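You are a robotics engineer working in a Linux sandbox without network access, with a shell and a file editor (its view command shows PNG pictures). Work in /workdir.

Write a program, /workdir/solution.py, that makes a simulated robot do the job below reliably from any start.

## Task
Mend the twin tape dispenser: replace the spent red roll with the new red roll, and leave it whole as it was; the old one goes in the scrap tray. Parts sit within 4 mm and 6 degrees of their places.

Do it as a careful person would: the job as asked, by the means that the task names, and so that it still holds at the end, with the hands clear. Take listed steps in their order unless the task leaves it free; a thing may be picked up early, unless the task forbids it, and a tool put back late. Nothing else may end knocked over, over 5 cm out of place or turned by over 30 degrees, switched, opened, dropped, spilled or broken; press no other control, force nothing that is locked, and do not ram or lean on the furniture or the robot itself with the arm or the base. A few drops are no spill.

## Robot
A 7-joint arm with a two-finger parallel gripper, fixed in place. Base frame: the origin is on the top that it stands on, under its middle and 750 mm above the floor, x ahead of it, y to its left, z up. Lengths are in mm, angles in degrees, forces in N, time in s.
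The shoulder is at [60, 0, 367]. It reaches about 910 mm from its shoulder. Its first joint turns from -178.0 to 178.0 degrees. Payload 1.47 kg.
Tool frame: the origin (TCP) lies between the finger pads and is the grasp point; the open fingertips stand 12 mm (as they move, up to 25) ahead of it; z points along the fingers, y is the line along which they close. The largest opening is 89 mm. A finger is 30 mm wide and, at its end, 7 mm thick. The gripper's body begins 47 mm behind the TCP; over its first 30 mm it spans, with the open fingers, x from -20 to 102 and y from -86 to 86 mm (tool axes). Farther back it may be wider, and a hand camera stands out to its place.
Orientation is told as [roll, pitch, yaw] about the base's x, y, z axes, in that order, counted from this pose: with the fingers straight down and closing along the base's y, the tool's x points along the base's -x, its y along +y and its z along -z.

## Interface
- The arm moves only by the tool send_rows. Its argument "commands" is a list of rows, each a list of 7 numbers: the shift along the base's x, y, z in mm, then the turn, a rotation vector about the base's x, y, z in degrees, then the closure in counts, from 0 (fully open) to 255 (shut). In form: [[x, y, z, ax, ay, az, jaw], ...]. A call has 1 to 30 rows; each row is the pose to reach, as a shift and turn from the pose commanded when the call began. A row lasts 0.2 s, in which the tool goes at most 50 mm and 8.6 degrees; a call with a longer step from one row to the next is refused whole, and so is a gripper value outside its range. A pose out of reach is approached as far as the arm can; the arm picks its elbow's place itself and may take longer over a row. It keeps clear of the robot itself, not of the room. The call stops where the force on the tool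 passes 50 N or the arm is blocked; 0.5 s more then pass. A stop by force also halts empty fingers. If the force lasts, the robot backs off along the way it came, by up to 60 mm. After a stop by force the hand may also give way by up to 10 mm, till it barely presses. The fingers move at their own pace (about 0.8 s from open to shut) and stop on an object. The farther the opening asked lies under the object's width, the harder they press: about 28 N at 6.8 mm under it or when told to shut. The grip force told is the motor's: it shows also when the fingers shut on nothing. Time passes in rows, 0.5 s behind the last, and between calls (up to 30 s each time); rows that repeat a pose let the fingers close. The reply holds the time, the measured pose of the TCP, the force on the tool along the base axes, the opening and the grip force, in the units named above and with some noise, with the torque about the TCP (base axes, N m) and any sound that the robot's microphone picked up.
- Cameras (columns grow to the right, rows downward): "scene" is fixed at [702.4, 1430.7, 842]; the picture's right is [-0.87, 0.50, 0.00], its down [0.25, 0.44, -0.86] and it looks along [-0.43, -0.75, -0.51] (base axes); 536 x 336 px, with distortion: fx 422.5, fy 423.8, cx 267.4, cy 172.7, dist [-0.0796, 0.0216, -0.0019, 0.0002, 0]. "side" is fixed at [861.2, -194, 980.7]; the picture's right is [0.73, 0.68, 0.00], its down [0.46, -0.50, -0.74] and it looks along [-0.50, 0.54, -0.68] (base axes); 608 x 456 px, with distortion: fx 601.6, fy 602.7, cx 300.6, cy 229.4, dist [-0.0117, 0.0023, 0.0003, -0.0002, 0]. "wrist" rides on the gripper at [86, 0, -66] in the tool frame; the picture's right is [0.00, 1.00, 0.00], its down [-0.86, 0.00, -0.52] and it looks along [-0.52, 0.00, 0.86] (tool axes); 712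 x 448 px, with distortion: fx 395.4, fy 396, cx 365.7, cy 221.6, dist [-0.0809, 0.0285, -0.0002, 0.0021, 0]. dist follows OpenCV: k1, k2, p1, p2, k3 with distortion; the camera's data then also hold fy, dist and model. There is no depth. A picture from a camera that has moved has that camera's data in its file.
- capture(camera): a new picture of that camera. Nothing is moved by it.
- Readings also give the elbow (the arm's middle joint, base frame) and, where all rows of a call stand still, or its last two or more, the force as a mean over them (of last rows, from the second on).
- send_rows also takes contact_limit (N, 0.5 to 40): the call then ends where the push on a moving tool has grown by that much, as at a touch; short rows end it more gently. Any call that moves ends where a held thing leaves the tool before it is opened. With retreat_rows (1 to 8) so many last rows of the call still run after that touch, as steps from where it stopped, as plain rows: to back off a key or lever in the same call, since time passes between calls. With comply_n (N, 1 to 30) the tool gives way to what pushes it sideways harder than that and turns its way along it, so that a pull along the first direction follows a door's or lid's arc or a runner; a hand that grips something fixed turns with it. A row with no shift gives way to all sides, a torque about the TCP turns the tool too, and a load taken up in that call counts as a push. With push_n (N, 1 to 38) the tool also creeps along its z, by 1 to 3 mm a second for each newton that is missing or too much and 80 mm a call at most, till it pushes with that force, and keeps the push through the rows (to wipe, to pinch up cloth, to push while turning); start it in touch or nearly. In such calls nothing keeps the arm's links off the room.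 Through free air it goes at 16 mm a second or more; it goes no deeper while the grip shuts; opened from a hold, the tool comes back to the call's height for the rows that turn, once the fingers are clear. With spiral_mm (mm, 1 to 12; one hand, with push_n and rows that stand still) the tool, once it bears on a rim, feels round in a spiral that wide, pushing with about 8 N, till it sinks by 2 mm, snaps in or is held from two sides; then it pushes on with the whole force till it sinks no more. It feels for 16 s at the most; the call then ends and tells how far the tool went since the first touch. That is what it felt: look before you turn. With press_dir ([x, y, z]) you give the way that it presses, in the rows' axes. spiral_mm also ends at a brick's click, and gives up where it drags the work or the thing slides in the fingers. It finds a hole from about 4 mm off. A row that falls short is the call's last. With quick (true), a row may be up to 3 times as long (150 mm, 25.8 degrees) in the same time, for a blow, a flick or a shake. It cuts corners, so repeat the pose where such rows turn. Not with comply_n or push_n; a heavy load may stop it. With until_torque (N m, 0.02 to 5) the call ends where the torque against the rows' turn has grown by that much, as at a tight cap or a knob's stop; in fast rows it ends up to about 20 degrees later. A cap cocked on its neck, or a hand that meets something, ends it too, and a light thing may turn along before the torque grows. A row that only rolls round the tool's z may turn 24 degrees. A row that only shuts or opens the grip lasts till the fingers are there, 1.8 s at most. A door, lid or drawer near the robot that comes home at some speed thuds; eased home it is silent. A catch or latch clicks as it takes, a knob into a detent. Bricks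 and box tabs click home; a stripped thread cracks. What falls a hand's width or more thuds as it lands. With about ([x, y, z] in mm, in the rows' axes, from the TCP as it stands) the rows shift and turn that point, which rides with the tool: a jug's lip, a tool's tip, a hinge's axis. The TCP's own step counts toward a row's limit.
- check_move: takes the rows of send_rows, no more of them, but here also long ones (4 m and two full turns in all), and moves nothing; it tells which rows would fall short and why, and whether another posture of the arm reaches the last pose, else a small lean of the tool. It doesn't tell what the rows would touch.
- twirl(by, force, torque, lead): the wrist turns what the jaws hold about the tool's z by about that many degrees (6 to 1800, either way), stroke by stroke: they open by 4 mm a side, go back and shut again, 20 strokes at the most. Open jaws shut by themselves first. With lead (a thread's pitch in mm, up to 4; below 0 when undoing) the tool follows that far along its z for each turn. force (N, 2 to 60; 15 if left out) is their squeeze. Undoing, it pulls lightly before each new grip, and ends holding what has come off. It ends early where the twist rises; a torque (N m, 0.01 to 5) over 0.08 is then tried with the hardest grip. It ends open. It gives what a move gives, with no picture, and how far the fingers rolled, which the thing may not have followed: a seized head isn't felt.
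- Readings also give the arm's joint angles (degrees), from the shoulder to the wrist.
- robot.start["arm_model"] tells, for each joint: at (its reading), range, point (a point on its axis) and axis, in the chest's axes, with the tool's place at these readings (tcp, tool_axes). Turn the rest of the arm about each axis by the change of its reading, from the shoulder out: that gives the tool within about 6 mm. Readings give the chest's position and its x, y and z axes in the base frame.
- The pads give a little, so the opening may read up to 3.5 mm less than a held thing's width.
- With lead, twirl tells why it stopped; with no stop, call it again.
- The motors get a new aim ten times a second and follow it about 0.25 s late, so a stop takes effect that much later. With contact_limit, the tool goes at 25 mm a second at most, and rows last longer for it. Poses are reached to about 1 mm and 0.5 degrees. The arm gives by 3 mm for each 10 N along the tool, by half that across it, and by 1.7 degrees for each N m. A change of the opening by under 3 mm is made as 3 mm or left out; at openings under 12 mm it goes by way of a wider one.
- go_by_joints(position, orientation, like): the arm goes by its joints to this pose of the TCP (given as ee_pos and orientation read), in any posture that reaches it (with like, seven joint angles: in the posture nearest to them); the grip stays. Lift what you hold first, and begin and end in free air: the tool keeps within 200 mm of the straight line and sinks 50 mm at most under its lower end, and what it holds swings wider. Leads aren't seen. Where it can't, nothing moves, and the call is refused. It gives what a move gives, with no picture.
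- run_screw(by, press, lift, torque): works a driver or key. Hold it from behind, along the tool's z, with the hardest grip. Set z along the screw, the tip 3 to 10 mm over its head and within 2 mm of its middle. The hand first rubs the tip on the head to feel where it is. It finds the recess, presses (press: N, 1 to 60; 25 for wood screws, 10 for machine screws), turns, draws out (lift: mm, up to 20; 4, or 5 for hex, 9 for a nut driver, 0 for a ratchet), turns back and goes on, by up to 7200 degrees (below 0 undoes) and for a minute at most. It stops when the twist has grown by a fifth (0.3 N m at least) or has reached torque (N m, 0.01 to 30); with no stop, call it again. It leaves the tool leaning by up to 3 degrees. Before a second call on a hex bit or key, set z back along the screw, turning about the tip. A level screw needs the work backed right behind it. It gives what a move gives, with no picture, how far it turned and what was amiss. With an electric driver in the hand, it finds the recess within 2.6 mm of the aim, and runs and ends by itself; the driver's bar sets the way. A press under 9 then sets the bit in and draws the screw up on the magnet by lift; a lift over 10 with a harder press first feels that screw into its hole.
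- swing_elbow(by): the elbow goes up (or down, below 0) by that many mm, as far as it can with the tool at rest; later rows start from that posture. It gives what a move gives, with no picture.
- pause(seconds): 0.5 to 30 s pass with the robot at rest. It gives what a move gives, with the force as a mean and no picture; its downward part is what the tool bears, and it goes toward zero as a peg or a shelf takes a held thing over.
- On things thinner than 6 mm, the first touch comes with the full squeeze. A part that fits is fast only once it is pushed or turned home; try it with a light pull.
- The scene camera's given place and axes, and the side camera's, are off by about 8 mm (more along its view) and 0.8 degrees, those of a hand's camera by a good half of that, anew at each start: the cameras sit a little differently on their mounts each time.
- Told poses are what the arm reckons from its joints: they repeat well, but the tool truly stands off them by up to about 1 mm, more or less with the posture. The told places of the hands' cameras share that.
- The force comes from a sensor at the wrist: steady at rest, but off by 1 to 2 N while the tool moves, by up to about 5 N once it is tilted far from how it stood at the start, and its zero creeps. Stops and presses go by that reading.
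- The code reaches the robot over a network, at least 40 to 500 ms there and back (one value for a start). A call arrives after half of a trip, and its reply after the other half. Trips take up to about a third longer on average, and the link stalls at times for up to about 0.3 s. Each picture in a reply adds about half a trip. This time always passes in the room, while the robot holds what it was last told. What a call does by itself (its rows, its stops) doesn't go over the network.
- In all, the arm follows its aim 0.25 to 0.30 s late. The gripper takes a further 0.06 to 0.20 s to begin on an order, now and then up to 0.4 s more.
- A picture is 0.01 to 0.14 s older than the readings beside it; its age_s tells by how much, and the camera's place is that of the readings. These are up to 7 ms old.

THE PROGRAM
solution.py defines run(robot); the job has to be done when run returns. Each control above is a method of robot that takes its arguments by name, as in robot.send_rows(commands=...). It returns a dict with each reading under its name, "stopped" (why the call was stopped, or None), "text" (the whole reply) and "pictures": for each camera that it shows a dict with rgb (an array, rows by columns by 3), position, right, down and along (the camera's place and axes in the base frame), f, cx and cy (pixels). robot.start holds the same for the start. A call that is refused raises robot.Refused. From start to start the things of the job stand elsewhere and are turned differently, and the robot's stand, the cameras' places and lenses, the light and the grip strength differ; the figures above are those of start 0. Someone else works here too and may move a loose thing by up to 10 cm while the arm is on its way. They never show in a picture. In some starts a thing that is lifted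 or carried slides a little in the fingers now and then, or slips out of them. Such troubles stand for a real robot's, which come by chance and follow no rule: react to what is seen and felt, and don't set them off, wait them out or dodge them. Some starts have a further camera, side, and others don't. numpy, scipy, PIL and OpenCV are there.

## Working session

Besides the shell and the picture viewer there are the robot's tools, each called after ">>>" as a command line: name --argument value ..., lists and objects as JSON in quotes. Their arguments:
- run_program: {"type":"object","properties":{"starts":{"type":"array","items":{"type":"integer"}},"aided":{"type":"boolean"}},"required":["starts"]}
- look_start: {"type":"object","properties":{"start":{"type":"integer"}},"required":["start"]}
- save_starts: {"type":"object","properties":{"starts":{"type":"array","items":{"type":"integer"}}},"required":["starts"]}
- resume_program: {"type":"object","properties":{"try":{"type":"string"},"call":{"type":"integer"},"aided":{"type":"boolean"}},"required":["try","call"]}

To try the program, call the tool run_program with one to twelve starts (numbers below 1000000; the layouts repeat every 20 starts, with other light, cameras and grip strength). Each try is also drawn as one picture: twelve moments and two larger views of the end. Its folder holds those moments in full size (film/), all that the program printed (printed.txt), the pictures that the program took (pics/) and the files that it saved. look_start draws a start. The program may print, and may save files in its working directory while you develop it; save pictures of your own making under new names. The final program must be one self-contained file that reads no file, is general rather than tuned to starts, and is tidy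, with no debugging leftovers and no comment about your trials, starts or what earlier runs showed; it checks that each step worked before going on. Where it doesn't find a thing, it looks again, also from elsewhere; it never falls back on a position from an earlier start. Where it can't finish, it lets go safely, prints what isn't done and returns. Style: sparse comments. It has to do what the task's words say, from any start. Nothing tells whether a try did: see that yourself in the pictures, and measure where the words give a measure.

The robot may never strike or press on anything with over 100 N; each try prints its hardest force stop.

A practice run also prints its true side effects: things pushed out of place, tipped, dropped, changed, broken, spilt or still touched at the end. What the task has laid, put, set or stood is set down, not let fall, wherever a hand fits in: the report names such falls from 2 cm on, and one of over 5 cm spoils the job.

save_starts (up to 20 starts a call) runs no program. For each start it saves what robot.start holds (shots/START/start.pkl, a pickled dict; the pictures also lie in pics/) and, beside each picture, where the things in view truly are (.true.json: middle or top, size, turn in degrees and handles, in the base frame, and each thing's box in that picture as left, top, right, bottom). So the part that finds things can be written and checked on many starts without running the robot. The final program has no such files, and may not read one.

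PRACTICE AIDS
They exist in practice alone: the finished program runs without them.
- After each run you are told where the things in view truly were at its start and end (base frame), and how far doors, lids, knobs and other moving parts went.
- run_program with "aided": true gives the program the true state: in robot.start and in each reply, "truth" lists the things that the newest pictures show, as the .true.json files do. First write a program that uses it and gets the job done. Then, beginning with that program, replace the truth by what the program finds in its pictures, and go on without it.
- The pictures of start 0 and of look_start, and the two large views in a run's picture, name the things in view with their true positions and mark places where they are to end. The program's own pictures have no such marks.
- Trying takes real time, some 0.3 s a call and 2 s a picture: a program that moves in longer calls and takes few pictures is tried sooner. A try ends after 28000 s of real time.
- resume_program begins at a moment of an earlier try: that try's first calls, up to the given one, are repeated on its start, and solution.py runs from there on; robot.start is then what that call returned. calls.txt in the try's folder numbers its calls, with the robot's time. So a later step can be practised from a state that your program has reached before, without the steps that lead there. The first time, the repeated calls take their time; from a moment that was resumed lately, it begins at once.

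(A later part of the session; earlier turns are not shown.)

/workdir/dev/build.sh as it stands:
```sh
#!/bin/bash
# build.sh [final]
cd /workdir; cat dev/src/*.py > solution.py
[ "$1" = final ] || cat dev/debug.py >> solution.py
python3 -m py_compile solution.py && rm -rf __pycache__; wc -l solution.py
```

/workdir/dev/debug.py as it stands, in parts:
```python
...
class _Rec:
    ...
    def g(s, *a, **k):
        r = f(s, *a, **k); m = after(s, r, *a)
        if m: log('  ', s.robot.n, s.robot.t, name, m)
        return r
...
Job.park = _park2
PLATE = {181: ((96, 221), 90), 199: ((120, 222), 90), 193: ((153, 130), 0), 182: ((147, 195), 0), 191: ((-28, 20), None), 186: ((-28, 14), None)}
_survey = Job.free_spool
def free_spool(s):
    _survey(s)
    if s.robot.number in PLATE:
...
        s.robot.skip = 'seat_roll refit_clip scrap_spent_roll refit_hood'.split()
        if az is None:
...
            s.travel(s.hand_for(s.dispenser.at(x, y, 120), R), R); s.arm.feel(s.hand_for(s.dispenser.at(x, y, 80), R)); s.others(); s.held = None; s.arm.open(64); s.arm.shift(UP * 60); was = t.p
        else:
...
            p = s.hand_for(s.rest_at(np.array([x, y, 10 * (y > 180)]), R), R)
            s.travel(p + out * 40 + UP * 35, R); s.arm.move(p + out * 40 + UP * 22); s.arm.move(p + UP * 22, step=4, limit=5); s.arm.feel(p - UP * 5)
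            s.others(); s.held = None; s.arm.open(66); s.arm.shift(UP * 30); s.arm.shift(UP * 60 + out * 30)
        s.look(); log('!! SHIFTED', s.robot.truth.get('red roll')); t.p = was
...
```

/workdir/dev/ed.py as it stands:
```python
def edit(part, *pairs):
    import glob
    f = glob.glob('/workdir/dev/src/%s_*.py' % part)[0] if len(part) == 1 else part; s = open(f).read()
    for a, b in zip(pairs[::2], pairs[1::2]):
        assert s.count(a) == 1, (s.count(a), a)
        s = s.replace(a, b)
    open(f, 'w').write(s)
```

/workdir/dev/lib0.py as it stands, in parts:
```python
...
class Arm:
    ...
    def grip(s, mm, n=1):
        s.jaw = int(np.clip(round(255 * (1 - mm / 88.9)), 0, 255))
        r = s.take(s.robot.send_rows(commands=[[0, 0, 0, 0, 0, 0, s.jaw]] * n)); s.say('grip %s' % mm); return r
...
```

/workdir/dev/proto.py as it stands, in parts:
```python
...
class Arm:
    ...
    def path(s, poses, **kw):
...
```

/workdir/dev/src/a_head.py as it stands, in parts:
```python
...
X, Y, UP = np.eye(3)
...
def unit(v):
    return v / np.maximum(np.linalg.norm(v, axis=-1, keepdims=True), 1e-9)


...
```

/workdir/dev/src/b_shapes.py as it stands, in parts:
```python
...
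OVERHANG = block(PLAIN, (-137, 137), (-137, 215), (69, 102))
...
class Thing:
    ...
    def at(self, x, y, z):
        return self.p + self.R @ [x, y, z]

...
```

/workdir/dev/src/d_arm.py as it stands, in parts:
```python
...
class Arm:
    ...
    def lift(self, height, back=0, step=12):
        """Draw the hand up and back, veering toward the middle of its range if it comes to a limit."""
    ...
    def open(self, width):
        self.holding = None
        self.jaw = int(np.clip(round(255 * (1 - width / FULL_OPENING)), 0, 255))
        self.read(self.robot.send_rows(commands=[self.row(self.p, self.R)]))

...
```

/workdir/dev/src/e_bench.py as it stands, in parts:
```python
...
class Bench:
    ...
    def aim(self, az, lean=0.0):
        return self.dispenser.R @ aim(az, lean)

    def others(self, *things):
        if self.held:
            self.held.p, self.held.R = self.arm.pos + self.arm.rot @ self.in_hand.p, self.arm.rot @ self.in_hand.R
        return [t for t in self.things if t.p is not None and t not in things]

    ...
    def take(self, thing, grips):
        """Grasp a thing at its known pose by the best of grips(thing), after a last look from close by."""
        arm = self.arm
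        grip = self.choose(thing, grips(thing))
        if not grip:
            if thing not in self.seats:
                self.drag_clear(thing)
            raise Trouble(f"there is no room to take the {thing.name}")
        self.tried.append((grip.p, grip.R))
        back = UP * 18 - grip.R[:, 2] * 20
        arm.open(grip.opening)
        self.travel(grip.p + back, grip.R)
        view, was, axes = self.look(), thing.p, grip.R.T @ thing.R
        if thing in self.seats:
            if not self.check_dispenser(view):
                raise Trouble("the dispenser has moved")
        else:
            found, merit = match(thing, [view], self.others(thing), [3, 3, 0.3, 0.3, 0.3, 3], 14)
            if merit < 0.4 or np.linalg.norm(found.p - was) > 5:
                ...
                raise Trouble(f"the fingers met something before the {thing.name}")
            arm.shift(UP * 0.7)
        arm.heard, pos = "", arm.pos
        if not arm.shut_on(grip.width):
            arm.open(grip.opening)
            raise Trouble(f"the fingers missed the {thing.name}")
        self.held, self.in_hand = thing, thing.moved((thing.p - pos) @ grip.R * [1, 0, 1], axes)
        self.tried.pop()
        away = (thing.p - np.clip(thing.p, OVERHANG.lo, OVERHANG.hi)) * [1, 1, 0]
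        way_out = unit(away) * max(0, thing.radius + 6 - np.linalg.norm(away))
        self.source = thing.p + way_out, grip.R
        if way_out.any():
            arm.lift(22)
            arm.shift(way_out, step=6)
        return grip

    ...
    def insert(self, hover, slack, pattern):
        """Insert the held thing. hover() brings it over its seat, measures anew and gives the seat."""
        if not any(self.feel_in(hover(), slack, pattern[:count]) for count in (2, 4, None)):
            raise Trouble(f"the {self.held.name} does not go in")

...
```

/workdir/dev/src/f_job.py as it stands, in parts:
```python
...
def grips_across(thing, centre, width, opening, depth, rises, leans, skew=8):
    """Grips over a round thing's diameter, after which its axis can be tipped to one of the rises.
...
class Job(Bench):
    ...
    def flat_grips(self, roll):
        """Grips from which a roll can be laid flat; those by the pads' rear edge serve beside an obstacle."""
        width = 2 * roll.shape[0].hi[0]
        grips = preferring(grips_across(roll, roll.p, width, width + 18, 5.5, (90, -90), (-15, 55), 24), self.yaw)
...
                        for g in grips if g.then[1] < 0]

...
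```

```bash
cd /workdir && python3 - <<'E'
import sys; sys.path.insert(0,'dev')
from ed import edit
edit('e','''        away = (thing.p - np.clip(thing.p, OVERHANG.lo, OVERHANG.hi)) * [1, 1, 0]
        way_out = unit(away) * max(0, thing.radius + 6 - np.linalg.norm(away))
''','','''        back = UP * 18 - grip.R[:, 2] * 20
''','''        off_overhang = (thing.p - np.clip(thing.p, OVERHANG.lo, OVERHANG.hi)) * [1, 1, 0]
        way_out = unit(off_overhang) * max(0, thing.radius + 6 - np.linalg.norm(off_overhang))
        back = UP * 18 - grip.R[:, 2] * 20 + way_out / 3
''')
edit('/workdir/dev/debug.py',"g = s.take(t, lambda r: [k for k in s.flat_grips(r) if 28 < k.then[1] < 50]); s.arm.lift(20); R = s.aim(0, -38)",
"g = s.take(t, lambda r: list(grips_across(r, r.p, 53.8, 66, 5.5, (0, 180), (-35, 55)))); s.arm.lift(20); R = s.aim(0, g.then[1])",
"s.dispenser.at(x, y, 80), R)); s.others(); s.held = None; s.arm.open(64)","s.dispenser.at(x, y, 66), R)); s.others(); s.held = None; s.arm.open(60)",
"191: ((-28, 20), None), 186: ((-28, 14), None)","191: ((-31, 14), None), 194: ((-31, 2), None)")
E
dev/build.sh
```

```text
1664 solution.py
```

>>> run_program --starts '[181,191,194]' --aided true

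```text
start 181: the program ran to its end; ended at 348 s after 200 calls; force stops 0; side effects: none; picture: runs/057_start181/film.png
truly, at the start (base frame, mm): green roll middle [130.0, 391.0, 54.0], turned 63.0 degrees; spool clip middle [130.0, 391.0, 74.0], turned 90.0 degrees; red roll middle [168.0, 230.0, 20.0], turned 78.0 degrees; spool clip middle [130.0, 329.0, 74.0], turned 90.0 degrees; dust hood middle [129.0, 360.0, 77.0], turned 90.0 degrees; spent red roll middle [130.0, 329.0, 54.0], turned 66.0 degrees; scrap tray top [140.0, 522.0, 14.0], turned 90.0 degrees; twin tape dispenser middle [150.0, 360.0, 37.0], turned 90.0 degrees; tape work board middle [130.0, 380.0, 5.0], turned 90.0 degrees; scrap tray middle [140.0, 522.0, 24.0], turned 90.0 degrees
truly, at the end (base frame, mm): ribbed spool middle [130.0, 391.0, 54.0], turned 177.0 degrees; ribbed spool middle [125.0, 325.0, 74.0], turned -154.0 degrees; green roll middle [130.0, 391.0, 54.0], turned 177.0 degrees; spool clip middle [130.0, 391.0, 74.0], turned 90.0 degrees; red roll middle [125.0, 325.0, 74.0], turned 105.0 degrees; spool clip middle [162.0, 660.0, 25.0], turned -65.0 degrees; dust hood middle [52.0, 659.0, 35.0], turned 90.0 degrees; spent red roll middle [102.0, 523.0, 24.0], turned 161.0 degrees; scrap tray top [140.0, 522.0, 14.0], turned 90.0 degrees; twin tape dispenser middle [150.0, 360.0, 37.0], turned 90.0 degrees; tape work board middle [130.0, 380.0, 5.0], turned 90.0 degrees; scrap tray middle [140.0, 522.0, 24.0], turned 90.0 degrees; tape dispenser middle [-34.0, 174.0, 22.0], turned 91.0 degrees; full tape roll middle [-117.0, 343.0, 6.0], turned 90.0 degrees
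truly, parts that move: top pedestal drawer slides from 0 (shut) to 405 (open) mm: 0 at the start, 0 to 0 on the way, 0 at the end
The new red roll is in, clip and hood are back on, and the spent roll is in the tray.

start 191: the program ran to its end; ended at 316 s after 214 calls; force stops 0; side effects: none; picture: runs/057_start191/film.png
truly, at the start (base frame, mm): ribbed spool middle [230.0, 441.0, 54.0], turned 63.0 degrees; ribbed spool middle [230.0, 379.0, 54.0], turned 66.0 degrees; green roll middle [230.0, 441.0, 54.0], turned 63.0 degrees; spool clip middle [230.0, 441.0, 74.0], turned 90.0 degrees; red roll middle [260.0, 284.0, 20.0], turned 103.0 degrees; spool clip middle [230.0, 379.0, 74.0], turned 90.0 degrees; dust hood middle [229.0, 410.0, 77.0], turned 90.0 degrees; spent red roll middle [230.0, 379.0, 54.0], turned 66.0 degrees; scrap tray top [240.0, 572.0, 14.0], turned 90.0 degrees; twin tape dispenser middle [250.0, 410.0, 37.0], turned 90.0 degrees; tape work board middle [230.0, 430.0, 5.0], turned 90.0 degrees; scrap tray middle [240.0, 572.0, 24.0], turned 90.0 degrees; full tape roll middle [-17.0, 393.0, 6.0], turned 90.0 degrees; tape dispenser leaflet middle [-49.0, 669.0, 133.0], turned 86.0 degrees; nearly used-up tape roll middle [52.0, 221.0, 33.0], turned 106.0 degrees; tape dispenser middle [66.0, 224.0, 22.0], turned 91.0 degrees
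truly, at the end (base frame, mm): ribbed spool middle [230.0, 441.0, 54.0], turned 177.0 degrees; ribbed spool middle [227.0, 375.0, 74.0], turned -161.0 degrees; green roll middle [230.0, 441.0, 54.0], turned 177.0 degrees; spool clip middle [230.0, 441.0, 74.0], turned 90.0 degrees; red roll middle [227.0, 375.0, 74.0], turned 52.0 degrees; spool clip middle [263.0, 709.0, 25.0], turned -65.0 degrees; dust hood middle [152.0, 709.0, 35.0], turned 90.0 degrees; spent red roll middle [203.0, 572.0, 24.0], turned 160.0 degrees; scrap tray top [240.0, 572.0, 14.0], turned 90.0 degrees; twin tape dispenser middle [250.0, 410.0, 37.0], turned 90.0 degrees; tape work board middle [230.0, 430.0, 5.0], turned 90.0 degrees; scrap tray middle [240.0, 572.0, 24.0], turned 90.0 degrees; tape spool middle [52.0, 224.0, 33.0], turned 118.0 degrees; nearly used-up tape roll middle [52.0, 221.0, 33.0], turned 106.0 degrees; tape dispenser middle [66.0, 224.0, 22.0], turned 91.0 degrees; full tape roll middle [-17.0, 393.0, 6.0], turned 90.0 degrees
truly, parts that move: top pedestal drawer slides from 0 (shut) to 405 (open) mm: 0 at the start, 0 to 0 on the way, 0 at the end
The new red roll is in, clip and hood are back on, and the spent roll is in the tray.

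start 194: the program ran to its end; ended at 348 s after 215 calls; force stops 0; side effects: none; picture: runs/057_start194/film.png
truly, at the start (base frame, mm): ribbed spool middle [230.0, 441.0, 54.0], turned 63.0 degrees; ribbed spool middle [230.0, 379.0, 54.0], turned 66.0 degrees; green roll middle [230.0, 441.0, 54.0], turned 63.0 degrees; spool clip middle [230.0, 441.0, 74.0], turned 90.0 degrees; red roll middle [264.0, 238.0, 20.0], turned -2.0 degrees; spool clip middle [230.0, 379.0, 74.0], turned 90.0 degrees; dust hood middle [229.0, 410.0, 77.0], turned 90.0 degrees; spent red roll middle [230.0, 379.0, 54.0], turned 66.0 degrees; scrap tray top [240.0, 572.0, 14.0], turned 90.0 degrees; twin tape dispenser middle [250.0, 410.0, 37.0], turned 90.0 degrees; tape work board middle [230.0, 430.0, 5.0], turned 90.0 degrees; scrap tray middle [240.0, 572.0, 24.0], turned 90.0 degrees; nearly used-up tape roll middle [51.0, 221.0, 33.0], turned 106.0 degrees; tape dispenser middle [66.0, 224.0, 22.0], turned 91.0 degrees; full tape roll middle [-17.0, 393.0, 6.0], turned 90.0 degrees
truly, at the end (base frame, mm): ribbed spool middle [230.0, 441.0, 54.0], turned 179.0 degrees; ribbed spool middle [226.0, 374.0, 74.0], turned 172.0 degrees; green roll middle [230.0, 441.0, 54.0], turned 179.0 degrees; spool clip middle [230.0, 441.0, 74.0], turned 90.0 degrees; red roll middle [226.0, 374.0, 74.0], turned -97.0 degrees; spool clip middle [262.0, 709.0, 25.0], turned -65.0 degrees; dust hood middle [152.0, 709.0, 35.0], turned 90.0 degrees; spent red roll middle [202.0, 572.0, 24.0], turned 161.0 degrees; scrap tray top [240.0, 572.0, 14.0], turned 90.0 degrees; twin tape dispenser middle [250.0, 410.0, 37.0], turned 90.0 degrees; tape work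 board middle [230.0, 430.0, 5.0], turned 90.0 degrees; scrap tray middle [240.0, 572.0, 24.0], turned 90.0 degrees; tape spool middle [51.0, 224.0, 33.0], turned 118.0 degrees; nearly used-up tape roll middle [51.0, 221.0, 33.0], turned 106.0 degrees; tape dispenser middle [66.0, 224.0, 22.0], turned 91.0 degrees; full tape roll middle [-17.0, 393.0, 6.0], turned 90.0 degrees
truly, parts that move: top pedestal drawer slides from 0 (shut) to 405 (open) mm: 0 at the start, 0 to 0 on the way, 0 at the end
The new red roll is in, clip and hood are back on, and the spent roll is in the tray.
```

```bash
cd /workdir && for s in 181; do echo == $s; grep -A7 SHIFTED runs/057_start$s/out.txt | cut -c1-170; done; for s in 191 194; do echo == $s; grep -A19 SHIFTED runs/057_start$s/out.txt | cut -c1-170; done
```

```text
== 181
!! SHIFTED [{'name': 'red roll', 'centre': [96.0, 221.0, 20.0], 'size': [54.0, 54.0, 19.0], 'yaw': 100.0, 'tilt': 0, 'foot_top_z': [10.0, 29.0]}]
FIT_SPOOL 132 232.2
   136 236.1 spot True 0.97/2 new roll at [-139.5   54.1   19.6] rise 90 err [-0.4  0.7 -0.4] tilt 0
   140 241.8 spot True 0.98/2 new roll at [-139.4   54.    19.5] rise 90 err [-0.3  0.6 -0.5] tilt 0
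   141 241.8 choose az -5 lean -8 then [90. -8.]
   150 260.7 take [-10.4   0.   16.8] new roll at [-139.3   53.9   19.5] rise 90 err [-0.2  0.5 -0.5] tilt 0 w 53.5 [0.99]
   carry new roll [(137, 137)] 124
   155 266.4 check_hold [-11.2   0.   17.3] new roll at [-35.5  23.  108.2] rise 90 err [-0.3 -0.3 -0.8] tilt 0 [0.99, 0.99, 0.96]
== 191
!! SHIFTED [{'name': 'red roll', 'centre': [236.0, 379.0, 47.0], 'size': [54.0, 54.0, 19.0], 'yaw': 0.0, 'tilt': 90, 'foot_top_z': [9.0, 85.0]}]
FIT_SPOOL 129 195.8
   133 198.8 spot True 0.89/2 new roll at [-31.3  13.1  47.3] rise 1 err [-0.2 -0.1  0.3] tilt 90
   133 198.8 choose False
   134 198.8 choose az -90 lean 0 then None
   140 209.7 take [ 0.1  0.  41.7] new roll at [-31.3  13.3  47.3] rise 1 err [-0.2  0.1  0.3] tilt 90 w 18.8 [1.0]
   carry new roll [(175, 175)] 118
   145 218.0 check_hold [-0.8 -0.  42.5] new roll at [161.2 -14.9  74.8] rise 1 err [-0.7 -0.6 -0.2] tilt 90 [0.93, 1.0, 1.0]
   147 223.7 feel True short [ 0.2 -0.  11.7] f [-0.1  0.3  0.3]
   153 228.6 spot True 0.85/2 new roll at [161.7 -14.5  40.9] rise -0 err [-0.2 -0.2 -0.1] tilt 90
   154 228.6 choose az 89 lean -38 then [-90.  52.]
   155 228.6 choose az 89 lean -38 then [-90.  52.]
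   161 239.4 take [-9.8 -0.  17.7] new roll at [161.8 -14.6  40.9] rise -0 err [-0.1 -0.3 -0.1] tilt 90 w 53.6 [0.89]
   carry new roll [(168, 168)] 127
   169 251.5 check_hold [-14.4   0.   18.9] new roll at [-36.9  23.4 104.3] rise -89 err [0.1 0.2 0.3] tilt 3 [0.92, 0.89, 1.0]
   171 256.7 feel True short [ 0.7  0.  13.2] f [ 2.6 -0.8  2.4]
   180 266.0 spot True 0.94/2 new roll at [-34.7  22.3  73.5] rise 90 err [ 0.3  0.  -0.5] tilt 0
   184 270.2 find_spool spot True spool at [162.7  45.5  37.1] rise 83 err [-0.3 -0.2 -0.9] tilt 174 [0.85, 0.98]
   185 270.2 choose az -38 lean -7 then [90.  -0.3]
   191 281.0 take [ 5.   0.  29.8] spool at [162.5  45.7  37.1] rise 83 err [-0.6  0.  -0.9] tilt 174 w 30.0 [0.98]
== 194
!! SHIFTED [{'name': 'red roll', 'centre': [247.0, 376.0, 47.0], 'size': [54.0, 54.0, 19.0], 'yaw': -1.0, 'tilt': 90, 'foot_top_z': [18.0, 76.0]}]
FIT_SPOOL 129 210.4
   133 214.1 spot True 0.82/2 new roll at [-34.2   2.8  47.1] rise 0 err [0.3 0.3 0.1] tilt 90
   133 214.1 choose False
   134 214.1 choose az 90 lean 0 then None
   140 225.9 take [ 0.1 -0.  42.8] new roll at [-34.2   2.2  47.1] rise 0 err [ 0.2 -0.3  0.1] tilt 90 w 18.8 [0.96]
   carry new roll [(175, 175), (175, 155)] 119
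   145 234.2 check_hold [ 0.6  0.  42.9] new roll at [162.9 -13.2  75.7] rise 0 err [ 0.3 -0.2 -0.3] tilt 91 [0.86, 0.96, 1.0]
   147 240.2 feel True short [ 0.2 -0.5 12.4] f [ 0.5 -0.1  0.1]
   153 246.6 spot True 0.89/2 new roll at [161.7 -12.8  40.8] rise -0 err [ 0.2  0.2 -0.2] tilt 90
   154 246.6 choose az 90 lean -38 then [-90.  52.]
   155 246.6 choose az 90 lean -38 then [-90.  52.]
   161 259.5 take [-9.2  0.  17.2] new roll at [162.2 -12.9  40.8] rise -0 err [ 0.6  0.1 -0.2] tilt 90 w 53.5 [0.96]
   carry new roll [(168, 168)] 126
   169 272.4 check_hold [-10.4   0.1  17.9] new roll at [-35.1  23.1 107.3] rise -90 err [ 0.4 -0.4  0.3] tilt 179 [0.94, 0.96, 1.0]
   171 278.4 feel True short [-0.2  0.2 12. ] f [0.6 0.4 1. ]
   179 288.6 spot True 0.93/2 new roll at [-34.3  23.5  73.5] rise 90 err [ 0.2 -0.  -0.5] tilt 180
   183 294.0 find_spool spot True spool at [161.6  48.2  37.7] rise 84 err [ 1.2  0.3 -0.3] tilt 177 [0.88, 0.96]
   184 294.0 choose az -13 lean 6 then [90.   0.3]
   190 305.1 take [-4.8  0.  29.8] spool at [161.3  48.4  37.7] rise 84 err [ 0.9  0.4 -0.3] tilt 177 w 29.5 [0.94]
```

```bash
cd /workdir && cp -r dev/src dev/keep/src_057 && awk 'length>120{print FILENAME": "FNR}' dev/src/*.py; wc -l dev/src/*.py; cat dev/build.sh; cat dev/debug.py | head -120
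```

```text
   66 dev/src/a_head.py
  187 dev/src/b_shapes.py
  239 dev/src/c_vision.py
  192 dev/src/d_arm.py
  448 dev/src/e_bench.py
  393 dev/src/f_job.py
 1525 total
#!/bin/bash
# build.sh [final]
cd /workdir; cat dev/src/*.py > solution.py
[ "$1" = final ] || cat dev/debug.py >> solution.py
python3 -m py_compile solution.py && rm -rf __pycache__; wc -l solution.py


# ==== dev wrapper
import pickle as _pk, time as _time, zlib as _zl, traceback as _tb
_OUT = open('out.txt', 'w') if not globals().get('REPLAY') else None
def log(*a):
    if _OUT: print(*a, file=_OUT, flush=True)
    elif globals().get('VERBOSE'): print(*a)
np.set_printoptions(precision=1, suppress=True, linewidth=200)
_C = 'free_spool fit_spool seat_roll scrap_spent_roll refit_hood'
_H = 'park_clip free_spool fit_spool seat_roll refit_clip scrap_spent_roll'
FAULTS = {164: (3, 20, (0, 0, 30), _C), 165: (3, 20, (-10, 25, 0), _C), 166: (3, 20, (10, -25, 0), _C), 167: (3, 20, (25, 10, 0), _C), 168: (2, 40, (12, 0, 0), _C),
          169: (1, 40, None, _H), 170: (2, 20, None, _H), 171: (3, 20, (35, 0, 0), _C), 172: (2, 40, None, _C), 173: (3, 20, (0, -35, 0), _C)}
_N = 'free_spool fit_spool seat_roll scrap_spent_roll'
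SHIFTS = {174: (85, -15, 0)}
FAULTS.update({k: (99, 0, None, _H) for k in SHIFTS})
class _Rec:
    def __init__(s, robot):
        s.r = robot; s.start = robot.start; s.Refused = robot.Refused; s.n = 0; s.t = 0; s.truth = {}; s.takes = 0; s.true_at = []
        import os, re; where = globals().get('REPLAY_DIR') or os.getcwd(); m = re.search(r'start(\d+)', where); log('cwd', where)
        s.number = int(m.group(1)) if m else None
        s.fault = FAULTS.get(int(m.group(1))) if m else None
        s.shifts = SHIFTS.get(int(m.group(1))) if m else None
        s.skip = s.fault[3].split() if s.fault and len(s.fault) > 3 else []
        s.f = open('rec.pkl', 'wb') if _OUT else None; s.keep('start', {}, robot.start)
    def keep(s, name, kw, r):
        if s.f:
            d = dict(r); d['pictures'] = {c: {**{k: v for k, v in p.items() if k != 'rgb'}, 'crc': _zl.crc32(np.ascontiguousarray(p['rgb']).tobytes())} for c, p in (r.get('pictures') or {}).items()} if name in ('start', 'capture') else {}
            _pk.dump((name, kw, d), s.f); s.f.flush()
        s.t = r.get('time_s', s.t)
        if name in ('start', 'capture'):
            T = {}
            for t in r.get('truth') or []:
                if 'centre' in t: T.setdefault(t['name'], []).append(t)
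            s.truth = T
        ex = [l[:130] for l in r['text'].split('\n') if l.startswith(('heard', 'out of', 'stopped')) and 'changed by as much' not in l]
        if ex: log('      ', s.n, s.t, ex, r.get('ft_force'))
    def __getattr__(s, name):
        def call(**kw):
            s.n += 1
            try: r = getattr(s.r, name)(**kw)
            except s.Refused as e:
                if s.f: _pk.dump((name, kw, str(e)), s.f)
                raise
            s.keep(name, kw, r)
            if name == 'send_rows' and s.fault and JOB.held and s.takes == s.fault[0] and r['ee_pos'][2] - s.take_z > s.fault[1]:
                spin = s.fault[2] if len(s.fault) > 2 else None
                s.fault = None; log('!! INJECTED DROP', s.n, JOB.held.name, r['ee_pos'][2] - s.take_z)
                if spin: s.send_rows(commands=[[0, 0, 0, *map(float, JOB.dispenser.R @ spin * k / 6), 255] for k in range(1, 7)])
                s.send_rows(commands=[[0] * 6 + [int(255 * (1 - (r['grip_width'] + 5) / FULL_OPENING))]])
                r = s.send_rows(commands=[[0] * 6 + [255]])
            return r
        return call
_NAMES = {'dispenser': ('twin tape dispenser', 37), 'hood': ('dust hood', -27.3), 'clip': ('spool clip', 0), 'spent roll': ('spent red roll', 0), 'new roll': ('red roll', 0), 'spool': ('ribbed spool', 0), 'tray': ('scrap tray', 24)}
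def _err(job, t):
    if t is None or t.p is None: return ''
    n, dz = _NAMES[t.name]; c = t.at(0, 0, dz); T = job.robot.truth.get(n)
    s = '%s at %s rise %.0f' % (t.name, (t.p - job.dispenser.p) @ job.dispenser.R, elevation(t.axis))
    if T:
        k = min(T, key=lambda k: np.linalg.norm(c - k['centre'])); s += ' err %s tilt %s' % ((c - k['centre']) @ job.dispenser.R, k['tilt'])
    return s
def _wrap(cls, name, after):
    f = getattr(cls, name)
    def g(s, *a, **k):
        r = f(s, *a, **k); m = after(s, r, *a)
        if m: log('  ', s.robot.n, s.robot.t, name, m)
        return r
    g.__name__ = name; setattr(cls, name, g)
_wrap(Bench, 'spot', lambda s, r, t, v: '%s %.2f/%d %s' % (bool(r), r, len(v), _err(s, t)))
_wrap(Bench, 'check_dispenser', lambda s, r, v: '%s %s %s' % (r, _err(s, s.dispenser)[-35:], _Q[-1:]))
_wrap(Bench, 'calibrate', lambda s, r: '%s %s %s' % (s.mount, _err(s, s.dispenser), _Q[-1:]))
_wrap(Bench, 'measure_tray', lambda s, r: '%s %s' % (_err(s, s.tray), _Q[-1:]))
_wrap(Bench, 'check_hold', lambda s, r, *a: (s.others(), '%s %s %s' % (s.in_hand.p, _err(s, s.held), _Q[-3:]))[1])
_wrap(Bench, 'choose', lambda s, r, t, g: 'az %.0f lean %.0f then %s' % (wrap(bearing(r.R[:, 1]) + 90 - s.yaw), elevation(r.R[:, 0]), None if r.then is None else np.array(r.then) if np.ndim(r.then) < 2 else (round(wrap(bearing(r.then[:, 1]) + 90 - s.yaw)), round(elevation(r.then[:, 0])), r.width)) if r else 'False')
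_wrap(Bench, 'drag_clear', lambda s, r, t: 'False')
_wrap(Job, 'find_spool', lambda s, r: 'spot True %s %s' % (_err(s, s.spool), _Q[-2:]))
_wrap(Bench, 'take', lambda s, r, t, g: '%s %s w %s %s' % (s.in_hand.p, _err(s, t), s.arm.width, _Q[-1:]))
_wrap(Arm, 'feel', lambda s, r, p, *a: '%s short %s f %s' % (r, s.pos - p, s.force) if r else '')
_wrap(Arm, 'press', lambda s, r, *a: (JOB.others(), '%s %s' % (r, _err(JOB, JOB.held).split(' err')[0]))[1])
_wrap(Arm, 'shut_on', lambda s, r, w: r and (setattr(s.robot, 'takes', s.robot.takes + 1), setattr(s.robot, 'take_z', s.pos[2])) and '')
_park = Job.park
def _park2(s, spots, R, play):
    t = s.held; _park(s, spots, R, play)
    if s.robot.shifts and t is s.hood and not s.robot.true_at:
        s.robot.true_at = [(t, t.p, t.R)]; R = s.aim(0, 30); p = t.at(0, 0, 7.6) - R @ [-15, 0, 25]; d = s.frame.R @ s.robot.shifts
        s.arm.open(0); s.travel(p + UP * 25, R); s.arm.feel(p - UP * 5); s.arm.shift(-UP); s.arm.shift(d, step=2); s.arm.shift(UP * 30); t.p = t.p + d
        s.look(); log('!! SHIFTED', _err(s, t))
Job.park = _park2
PLATE = {181: ((96, 221), 90), 199: ((120, 222), 90), 193: ((153, 130), 0), 182: ((147, 195), 0), 191: ((-31, 14), None), 194: ((-31, 2), None)}
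_survey = Job.free_spool
def free_spool(s):
    _survey(s)
    if s.robot.number in PLATE:
        (x, y), az = PLATE.pop(s.robot.number); t = s.new; was = t.p
        s.robot.skip = 'seat_roll refit_clip scrap_spent_roll refit_hood'.split()
        if az is None:
            g = s.take(t, lambda r: list(grips_across(r, r.p, 53.8, 66, 5.5, (0, 180), (-35, 55)))); s.arm.lift(20); R = s.aim(0, g.then[1])
            s.travel(s.hand_for(s.dispenser.at(x, y, 120), R), R); s.arm.feel(s.hand_for(s.dispenser.at(x, y, 66), R)); s.others(); s.held = None; s.arm.open(60); s.arm.shift(UP * 60); was = t.p
        else:
            g = s.take(t, lambda r: [k for k in s.flat_grips(r) if abs(k.then[1] - (-8 if az else -15)) < 1 and (k.p - r.p) @ k.R[:, 0] > 9]); s.arm.lift(20); out = aim(az)[:, 0]; R = aim(az, g.then[1])
            p = s.hand_for(s.rest_at(np.array([x, y, 10 * (y > 180)]), R), R)
            s.travel(p + out * 40 + UP * 35, R); s.arm.move(p + out * 40 + UP * 22); s.arm.move(p + UP * 22, step=4, limit=5); s.arm.feel(p - UP * 5)
            s.others(); s.held = None; s.arm.open(66); s.arm.shift(UP * 30); s.arm.shift(UP * 60 + out * 30)
        s.look(); log('!! SHIFTED', s.robot.truth.get('red roll')); t.p = was
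Job.free_spool = free_spool
_travel = Bench.travel
def _travel2(s, p, R, *a):
    _route = s.route; seen = []
    s.route = lambda *a: (r := _route(*a), r and seen.append((round(r[0][2]), round(r[1][2]))))[0]
    try: _travel(s, p, R, *a)
    finally: s.__dict__.pop('route', None)
    if s.held and not a: log('   carry', s.held.name, seen, round(p[2]))
Bench.travel = _travel2
_stand = Job.put_in_tray
def _stand2(s, *a):
    if s.robot.number == 248 and s.held is s.new: s.arm.lift(90); log('!! lifted', s.arm.pos, s.arm.joints)
    return _stand(s, *a)
Job.put_in_tray = _stand2
_choose = Bench.choose
Bench.choose = lambda s, t, g: _choose(s, t, [k for k in g if s.robot.number != 248 or t.shape is NEW_ROLL or t is not s.new or elevation(k.R[:, 0]) < 50 or abs(wrap(bearing(k.R[:, 1]) + 90 - s.yaw) - 50) < 9])
```

```bash
cd /workdir && cat dev/src/f_job.py
```

```text
# ---------------------------------------------------------------- the job

def fixed_grip(thing, place, R, opening, width, cost=0):
    return Grip(cost, thing.at(*place), thing.R @ R, opening, width, None)


def grips_across(thing, centre, width, opening, depth, rises, leans, skew=8):
    """Grips over a round thing's diameter, after which its axis can be tipped to one of the rises.

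    A rise is the axis's angle from the camera's side up. Each grip's `then` holds the rise that it
    serves and the lean of the hand that gives it, which lies within leans.
    """
    axis = thing.axis
    for az in bearing(axis) + np.arange(0, 360, 15):
        flat = aim(az)
        askew = abs(np.degrees(np.arcsin(axis @ flat[:, 1])))
        rise = np.degrees(np.arctan2(axis[2], axis @ flat[:, 0]))
        for wanted in rises if askew < skew else ():
            change = wrap(wanted - rise)
            for lean in {0, -8, 15, -15, 30, -38, 57, -round(change)}:
                if -38 <= lean <= 57 and leans[0] <= lean + change <= leans[1]:
                    R = aim(az, lean)
                    aside = np.clip(0.7 * (lean if abs(lean) > abs(lean + change) else lean + change), -10, 10)
                    p = centre - R[:, 2] * (fingertip(width) - depth) + R[:, 0] * aside
                    cost = 1.5 * askew + 0.3 * abs(lean) + 0.5 * abs(lean + change)
                    yield Grip(cost, p, R, opening, width, (wanted, lean + change))


def preferring(grips, heading, weight=0.1):
    return [g.dearer(weight * abs(wrap(bearing(g.R[:, 1]) + 90 - heading))) for g in grips]


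def cross_pattern(*steps):
    return [(side * x, side * y) for x, y in steps for side in (1, -1)]


SLIDES_DOWN = (0.05, 0.05, 6, 0.1, 0.1, 0.1)
CLIP_GRIP, CLIP_HEADING = (19.6, 0, 30.4), 25
CLIP_SIDES = [(sign * axis, width, centre) for sign in (1, -1)
              for axis, width, centre in ((X, 49, (0, 0, 4)), (Y, 18, (17, 0, 4)), (UP, 33, (19, 0, 0.6)))]


class Job(Bench):
    @property
    def yaw(self):
        return bearing(self.dispenser.R[:, 0])

    def survey_bench(self):
        self.arm.open(FULL_OPENING)
        if self.arm.p[2] < 320:
            self.arm.move(np.r_[self.arm.p[:2], 320])
        self.guess_dispenser()
        self.find_dispenser()
        self.calibrate()
        self.measure_tray()
        self.find(self.new)

    def unseat(self, thing, grips):
        """Take a part off the dispenser, or from where it fell."""
        if thing in self.seats:
            self.measure_dispenser()
        else:
            self.find(thing)
        self.take(thing, grips)
        if not self.arm.pull_free():
            self.release()
            raise Trouble(f"the {thing.name} does not come off")
        self.seats.pop(thing, None)

    @staticmethod
    def hood_grips(hood):
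        return [fixed_grip(hood, (0, 0, 18.2), aim(-90), 30, 10)]

    def clip_grips(self, clip):
        """Grips by the bar's sides, from which the clip can be both seated and stood on its end."""
        return [fixed_grip(clip.moved(clip.p, clip.R @ flip), CLIP_GRIP, aim(0, -30), 34, 18, cost)
                for flip, cost in ((np.eye(3), 0), (HALF_TURN, 100))]

    def park(self, spots, R, play):
        for x, y in spots:
            if self.lower_onto(self.frame.at(x, y, 0), R, play):
                return self.release(16)
        raise Trouble(f"there is no free place for the {self.held.name}")

    def park_hood(self):
        self.unseat(self.hood, self.hood_grips)
        self.arm.lift(60)
        self.park(HOOD_SPOTS, self.aim(-90), SLIDES_DOWN)

    def park_clip(self):
        if self.clip not in self.seats:
            self.right_clip()
        self.unseat(self.clip, self.clip_grips)
        self.arm.lift(30)
        self.park(CLIP_SPOTS, self.aim(CLIP_HEADING, 60), (4, 0.1, 4, 0.1, 1, 0.1))

    def put_in_tray(self, y, R, spare=10):
        self.arm.lift(25, step=8)
        for _ in range(2):
            if self.lower_onto(self.tray.at(0, y, TRAY_FLOOR), R):
                return self.release(spare)
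            self.measure_tray()
        raise Trouble("there is something in the way in the tray")

    def righting_grips(self, clip):
        """Grips on a fallen clip. Each one's `then` holds the hand's axes for setting it down in the tray."""
        standing = self.tray.R @ aim(65, 60) @ aim(0, -30).T
        for flip, (side, width, centre), lean in product((np.eye(3), HALF_TURN), CLIP_SIDES, range(-30, 61, 30)):
            end = clip.moved(clip.p, clip.R @ flip)
            if abs(end.R[2] @ side) > 0.35:
                continue
            R = aim(bearing(end.R @ side) + 90, lean)
            p = end.at(*centre) - R[:, 2] * (fingertip(width) - 6)
            p += UP * max(0, clip.bottom + 1.5 - (p + cloud(finger_shape(width)) @ R.T)[:, 2].min())
            lying = self.tray.R @ turn(UP * (90 - bearing(end.R[:, 0]))) @ end.squared().R
            turned = [(100, turn(UP * angle) @ standing) for angle in (90, 180, 270)]
            for cost, axes in [(0, standing), *turned, (200, lying)]:
                change, rest = axes @ end.R.T, end.moved(np.zeros(3), axes)
                p_end = self.tray.at(0, TRAY_MIDDLE, TRAY_FLOOR - rest.bottom) + change @ (p - clip.p)
                R_end = change @ R
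                if R_end[2, 2] < -0.4 and R_end[2, 0] > -0.6 and abs(R_end[2, 1]) < 0.4:
                    if self.clearance(hand_cloud(width + 16), p_end, R_end, clip) > 0.5:
                        cost += 0.2 * abs(lean) + 0.4 * self.arm.kinematics.posture(p_end, R_end)[0]
                        yield Grip(cost, p, R, width + 14, width, R_end)

    def right_clip(self):
        """Find the loose clip; if it has fallen, tip and turn it till its bar can be taken."""
        for _ in range(5):
            self.find(self.clip, -60)
            if self.choose(self.clip, self.clip_grips(self.clip)):
                return
            self.put_in_tray(TRAY_MIDDLE, self.take(self.clip, self.righting_grips).then, 16)
        raise Trouble("the clip does not stay on its end")

    def stands_in_tray(self, roll):
        """Whether a roll stands on its rim in the tray's front half, with the flange to the front."""
        x, y, _ = (roll.p - self.tray.p) @ self.tray.R
        return abs(x) < 14 and -36 < y < -8 and roll.axis @ self.tray.R[:, 1] < -0.9 and abs(roll.axis[2]) < 0.22

    def stand_in_tray(self, roll):
        rim = roll.shape[0]
        width = 2 * rim.hi[0]

        def grips(roll):
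            if roll in self.seats:
                clear_of_back_wall = roll.p + self.dispenser.R @ [0, -1.8, fingertip(width) - 10]
                return [Grip(0, clear_of_back_wall, self.aim(0), 41, width, (180, 0))]
            centre = roll.at(*(rim.lo + rim.hi) / 2)
            return preferring(grips_across(roll, centre, width, width + 10, 5.5, (0, 180), (-35, 35)), self.yaw + 55)

        rise, lean = self.take(roll, grips).then
        self.seats.pop(roll, None)
        self.put_in_tray(TRAY_FRONT, self.tray.R @ aim(90 if rise else -90, lean))

    def bring_to_stand(self, roll, az):
        for _ in range(3):
            if roll not in self.seats:
                self.find(roll, az)
                if self.stands_in_tray(roll):
                    return
                off_seat = np.linalg.norm(roll.p - self.dispenser.at(*AXLE_SEAT))
                if off_seat < 4 and roll.axis @ self.dispenser.R[:, 0] < -0.98:
                    self.seats[roll] = AXLE_SEAT, pointing(180, 0)
                    if roll is self.new:
                        return
            if roll in self.seats:
                self.measure_dispenser()
            self.stand_in_tray(roll)
        raise Trouble(f"the {roll.name} does not stay on its rim")

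    def free_spool(self):
        """Hold the spent roll flange up and push its axle against the tray's floor."""
        arm, roll = self.arm, self.spent
        if roll.shape is SPENT_ROLL:
            return

        def grips(roll):
            R = aim(bearing(roll.axis), -38)
            return [Grip(0, roll.p - R[:, 2] * (fingertip(37) - 4.5) + R[:, 0] * 5.5, R, 48, 36.8, None)]

        self.bring_to_stand(roll, -90)
        self.take(roll, grips)
        arm.lift(30)
        if not self.lower_onto(self.tray.at(0, TRAY_BACK, TRAY_FLOOR), self.tray.R @ aim(65, 52)):
            self.others()
            if roll.p[2] > TRAY_FLOOR + 20:
                raise Trouble("there is something in the way in the tray")
        self.others()
        if roll.p[2] > TRAY_FLOOR + 20:
            arm.press("pop", 4)
            arm.feel(arm.pos - UP * 16, step=1.5)
            self.others()
        if roll.p[2] > TRAY_FLOOR + 19:
            raise Trouble("the spent roll does not come off the spool")
        self.release(8)
        roll.shape, roll.p, roll.R = SPENT_ROLL, np.r_[roll.p[:2], TRAY_FLOOR + 9.5], np.eye(3)
        self.spool.p, self.spool.R = roll.p + UP * 14.5, np.eye(3)

    def flat_grips(self, roll):
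        """Grips from which a roll can be laid flat; those by the pads' rear edge serve beside an obstacle."""
        width = 2 * roll.shape[0].hi[0]
        grips = preferring(grips_across(roll, roll.p, width, width + 18, 5.5, (90, -90), (-15, 55), 24), self.yaw)
        return grips + [g.dearer(25)._replace(p=g.p + g.R[:, 0] * (10 - (g.p - roll.p) @ g.R[:, 0]))
                        for g in grips if g.then[1] < 0]

    @staticmethod
    def face_grips(roll):
        """Grips by the faces, on the top of a roll that stands on its rim."""
        top = roll.p + unit(UP - roll.axis * roll.axis[2]) * 22
        sides = (90, -90) if roll.shape is NEW_ROLL else (90,)
        return [Grip(0, top + UP * 20.3, aim(bearing(roll.axis) + side), 33, 18.8, None) for side in sides]

    def lies_over_well(self):
        x, y, z = (self.new.p - self.dispenser.at(*OVER_WELL)) @ self.dispenser.R
        return abs(x - 1) < 4.5 and abs(y) < 7 and abs(z) < 3 and abs(self.new.axis[2]) > 0.99

    def lay_new_roll(self):
        """Lay the new roll across the empty well, so that the axle can pass through it."""
        roll = self.new
        for _ in range(4):
            self.find(roll)
            if self.lies_over_well():
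                return
            if abs(roll.axis[2]) < 0.4 and not self.choose(roll, self.flat_grips(roll)):
                self.take(roll, self.face_grips)
                self.put_in_tray(TRAY_FRONT, self.tray.R @ aim(0), 14)
                continue
            _, lean = self.take(roll, self.flat_grips).then
            self.arm.lift(20)
            if not self.lower_onto(self.dispenser.at(*OVER_WELL) - UP * 9.5, self.aim(0, lean)):
                raise Trouble("there is something in the way on the dispenser")
            self.release(12)
            roll.p, roll.R = self.dispenser.at(*OVER_WELL), np.eye(3)
        raise Trouble("the new roll does not lie flat over the well")

    def find_spool(self):
        """Measure how the spool leans in the spent roll, or else look for it."""
        roll, spool = self.spent, self.spool
        if np.linalg.norm(spool.p - roll.p) < 20 and (views := self.views_of(spool.p, 0)):
            roll.p = fit(roll, views, self.others(roll), [3, 3, 0.02, 0.02, 0.02, 0.02], 8)[0].p
            standing = spool.moved(roll.p + UP * 13.5, np.eye(3))
            found, merit = match(standing, views, self.others(spool), [0.8, 0.8, 1, 10, 10, 1])
            if merit > 0.62:
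                spool.p, spool.R = found.p, found.R
                return
        self.find(spool)

    def fit_spool(self):
        """Drop the spool into the new roll and press it home."""
        arm, roll, spool = self.arm, self.new, self.spool
        if roll.shape is not NEW_ROLL:
            return

        def grips(spool):
            both = [g.dearer(-depth) for depth in (2, 7)
                    for g in grips_across(spool, spool.at(0, 0, 12.2), 30, 42, depth, (90,), (-10, 55), 6)]
            return preferring(both, self.yaw)

        def hover():
            R = self.aim(0, lean)
            self.travel(self.hand_for(roll.p + UP * 55, R), R)
            view = self.look()
            self.check_hold(view, SLIDES_DOWN if abs(lean) < 10 else (3, 0.1, 3, 0.1, 1, 0.1))
            found, share = fit(roll, [view], self.others(roll), [2, 2, 0.1, 0.3, 0.3, 0.3], 12)
            if share < 0.5:
                raise Trouble("the new roll has moved")
            roll.p = found.p
            return roll.p

        if np.linalg.norm(spool.p - roll.p) > 12:
            self.lay_new_roll()
            self.find_spool()
            if spool.axis[2] < 0.7 and not self.choose(spool, grips(spool)):
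                self.bring_to_stand(spool, -90)
            _, lean = self.take(spool, grips).then
            arm.shift(spool.axis * 12 * (spool.axis[2] > 0.7) + UP * 12, step=6)
            self.insert(hover, 11, cross_pattern((2.5, 0), (0, 2.5)))
            self.release(12)
            spool.p, spool.R = roll.p + UP * 3, np.eye(3)
        self.find(roll)
        if not self.press_on(roll.p + UP * 18, 0, 9):
            self.find(spool)
            raise Trouble("the spool does not click into the new roll")
        roll.shape, roll.R, spool.p = NEW_ROLL + SPOOL, np.eye(3), None

    def seat_roll(self):
        """Stand the new roll on its rim, take it by its faces and lower its axle into the slots."""
        roll = self.new
        self.bring_to_stand(roll, 0)
        if roll in self.seats:
            return
        self.take(roll, self.face_grips)
        self.arm.lift(30)
        self.insert(lambda: self.hover_over(AXLE_SEAT, self.aim(-90), 50, (0.7, 0.1, 6, 0.3, 0.1, 0.3)),
                    4, cross_pattern((0, 1.5), (0, 3), (2, 0), (0, 4.5)))
        self.release()
        roll.p, roll.R = self.dispenser.at(*AXLE_SEAT), pointing(self.yaw + 180, 0)
        view = self.measure_dispenser()
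        found, merit = match(Thing("", NEW_ROLL, roll.p, roll.R), [view], self.others(roll), [3] * 6, 10)
        if merit < 0.4 or np.linalg.norm(found.p - roll.p) > 4.5:
            raise Trouble("the new roll does not sit in its slots")
        self.seats[roll] = AXLE_SEAT, pointing(180, 0)

    def hover_over(self, seat, R, height, play):
        """Bring the held thing over its seat, and measure both it and the dispenser there."""
        for _ in range(2):
            self.travel(self.hand_for(self.dispenser.at(*seat), R) + UP * height, R)
            view = self.look()
            self.check_hold(view, play)
            if self.check_dispenser(view):
                return self.dispenser.at(*seat)
            self.find_dispenser()
        raise Trouble("the dispenser does not stay put")

    def click_in(self, seat, top):
        """Press the held part till it snaps in, if need be with the fingertips on its top after."""
        thing = self.held
        snapped = self.arm.press("snap", 5.5)
        self.release(16)
        if not snapped and not self.press_on(self.dispenser.at(*seat) + UP * top, -90, 0):
            raise Trouble(f"the {thing.name} does not click in")
        self.seats[thing] = seat, np.eye(3)

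    def refit_clip(self):
        self.right_clip()
        self.take(self.clip, self.clip_grips)
        self.arm.lift(30)
        self.insert(lambda: self.hover_over(CLIP_SEAT, self.aim(0, -30), 48, (2, 0.1, 2, 0.1, 0.5, 0.1)),
                    4, cross_pattern((1.5, 0), (3, 0), (0, 2), (4.5, 0)))
        self.click_in(CLIP_SEAT, 17)

    def scrap_spent_roll(self):
        """See that the spent roll lies in the tray, and put it there if it does not."""
        roll = self.spent
        self.measure_tray()
        for _ in range(3):
            self.find(roll)
            if self.over_tray(roll) and roll.bottom < TRAY_FLOOR + 4:
                return
            _, lean = self.take(roll, self.flat_grips).then
            self.put_in_tray(TRAY_BACK, self.tray.R @ aim(90, lean))
        raise Trouble("the spent roll does not stay in the tray")

    def refit_hood(self):
        self.measure_dispenser()
        self.find(self.hood)
        if self.hood.axis[2] < 0.997:
            self.park_hood()
            self.find(self.hood)
        self.take(self.hood, self.hood_grips)
        self.insert(lambda: self.hover_over(HANDLE_SEAT, self.aim(-90), 66, SLIDES_DOWN),
                    3.4, cross_pattern((1.2, 0), (0, 1.4), (1.2, 1.4), (1.2, -1.4), (2.4, 0), (0, 2.8)))
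        self.click_in(HANDLE_SEAT, 8)

    def step_back(self):
        self.travel(self.dispenser.at(0, 0, 260), self.aim(-90))


def attempt(job, step):
    """Do a step, recovering and trying anew after trouble; gives the last trouble, or None."""
    problem = None
    for _ in range(10):
        try:
            if problem:
                job.recover()
            step()
            return None
        except (Trouble, job.robot.Refused) as trouble:
            print(f"{step.__name__}: {trouble}")
            problem = trouble
    return problem


def run(robot):
    job = Job(robot)
    steps = [("find the things", job.survey_bench),
             ("take off the hood", job.park_hood),
             ("take off the clip", job.park_clip),
             ("take the spent roll off its spool", job.free_spool),
             ("click the new roll onto the spool", job.fit_spool),
             ("seat the new roll", job.seat_roll),
             ("put the clip back", job.refit_clip),
             ("leave the spent roll in the tray", job.scrap_spent_roll),
             ("put the hood back", job.refit_hood),
             ("bring the hand clear", job.step_back)]
    for done, (_, step) in enumerate(steps):
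        problem = attempt(job, step)
        if problem:
            if attempt(job, job.recover):
                attempt(job, job.let_go)
            print(f"Stopped, since {problem}. Not done: {'; '.join(name for name, _ in steps[done:])}.")
            return
    print("The new red roll is in, clip and hood are back on, and the spent roll is in the tray.")
```

```bash
cd /workdir && dev/build.sh && sed -n 120,200p dev/debug.py
```

```text
1664 solution.py
Bench.choose = lambda s, t, g: _choose(s, t, [k for k in g if s.robot.number != 248 or t.shape is NEW_ROLL or t is not s.new or elevation(k.R[:, 0]) < 50 or abs(wrap(bearing(k.R[:, 1]) + 90 - s.yaw) - 50) < 9])
_Q = []; _fit = fit
def fit(*a, **k):
    r = _fit(*a, **k); _Q.append(round(float(r[1]), 2)); return r
_attempt = attempt
def attempt(job, step):
    global JOB; JOB = job
    if step.__name__ in job.robot.skip: return None
    for t, p, R in getattr(job.robot, 'true_at', []) if job.robot.shifts else []:
        if step.__name__ == 'refit_' + t.name: t.p, t.R = p, R
    log(step.__name__.upper(), job.robot.n, job.robot.t)
    def logged():
        try: step()
        except (Trouble, job.robot.Refused) as e:
            log('!! TROUBLE', job.robot.n, job.robot.t, e, [f.name for f in _tb.extract_tb(e.__traceback__) if f.name not in ('g', 'logged')]); raise
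    logged.__name__ = step.__name__
    return _attempt(job, logged)
_run = run
def run(robot):
    t0 = _time.process_time(); _run(_Rec(robot)); log('cpu', _time.process_time() - t0)
```

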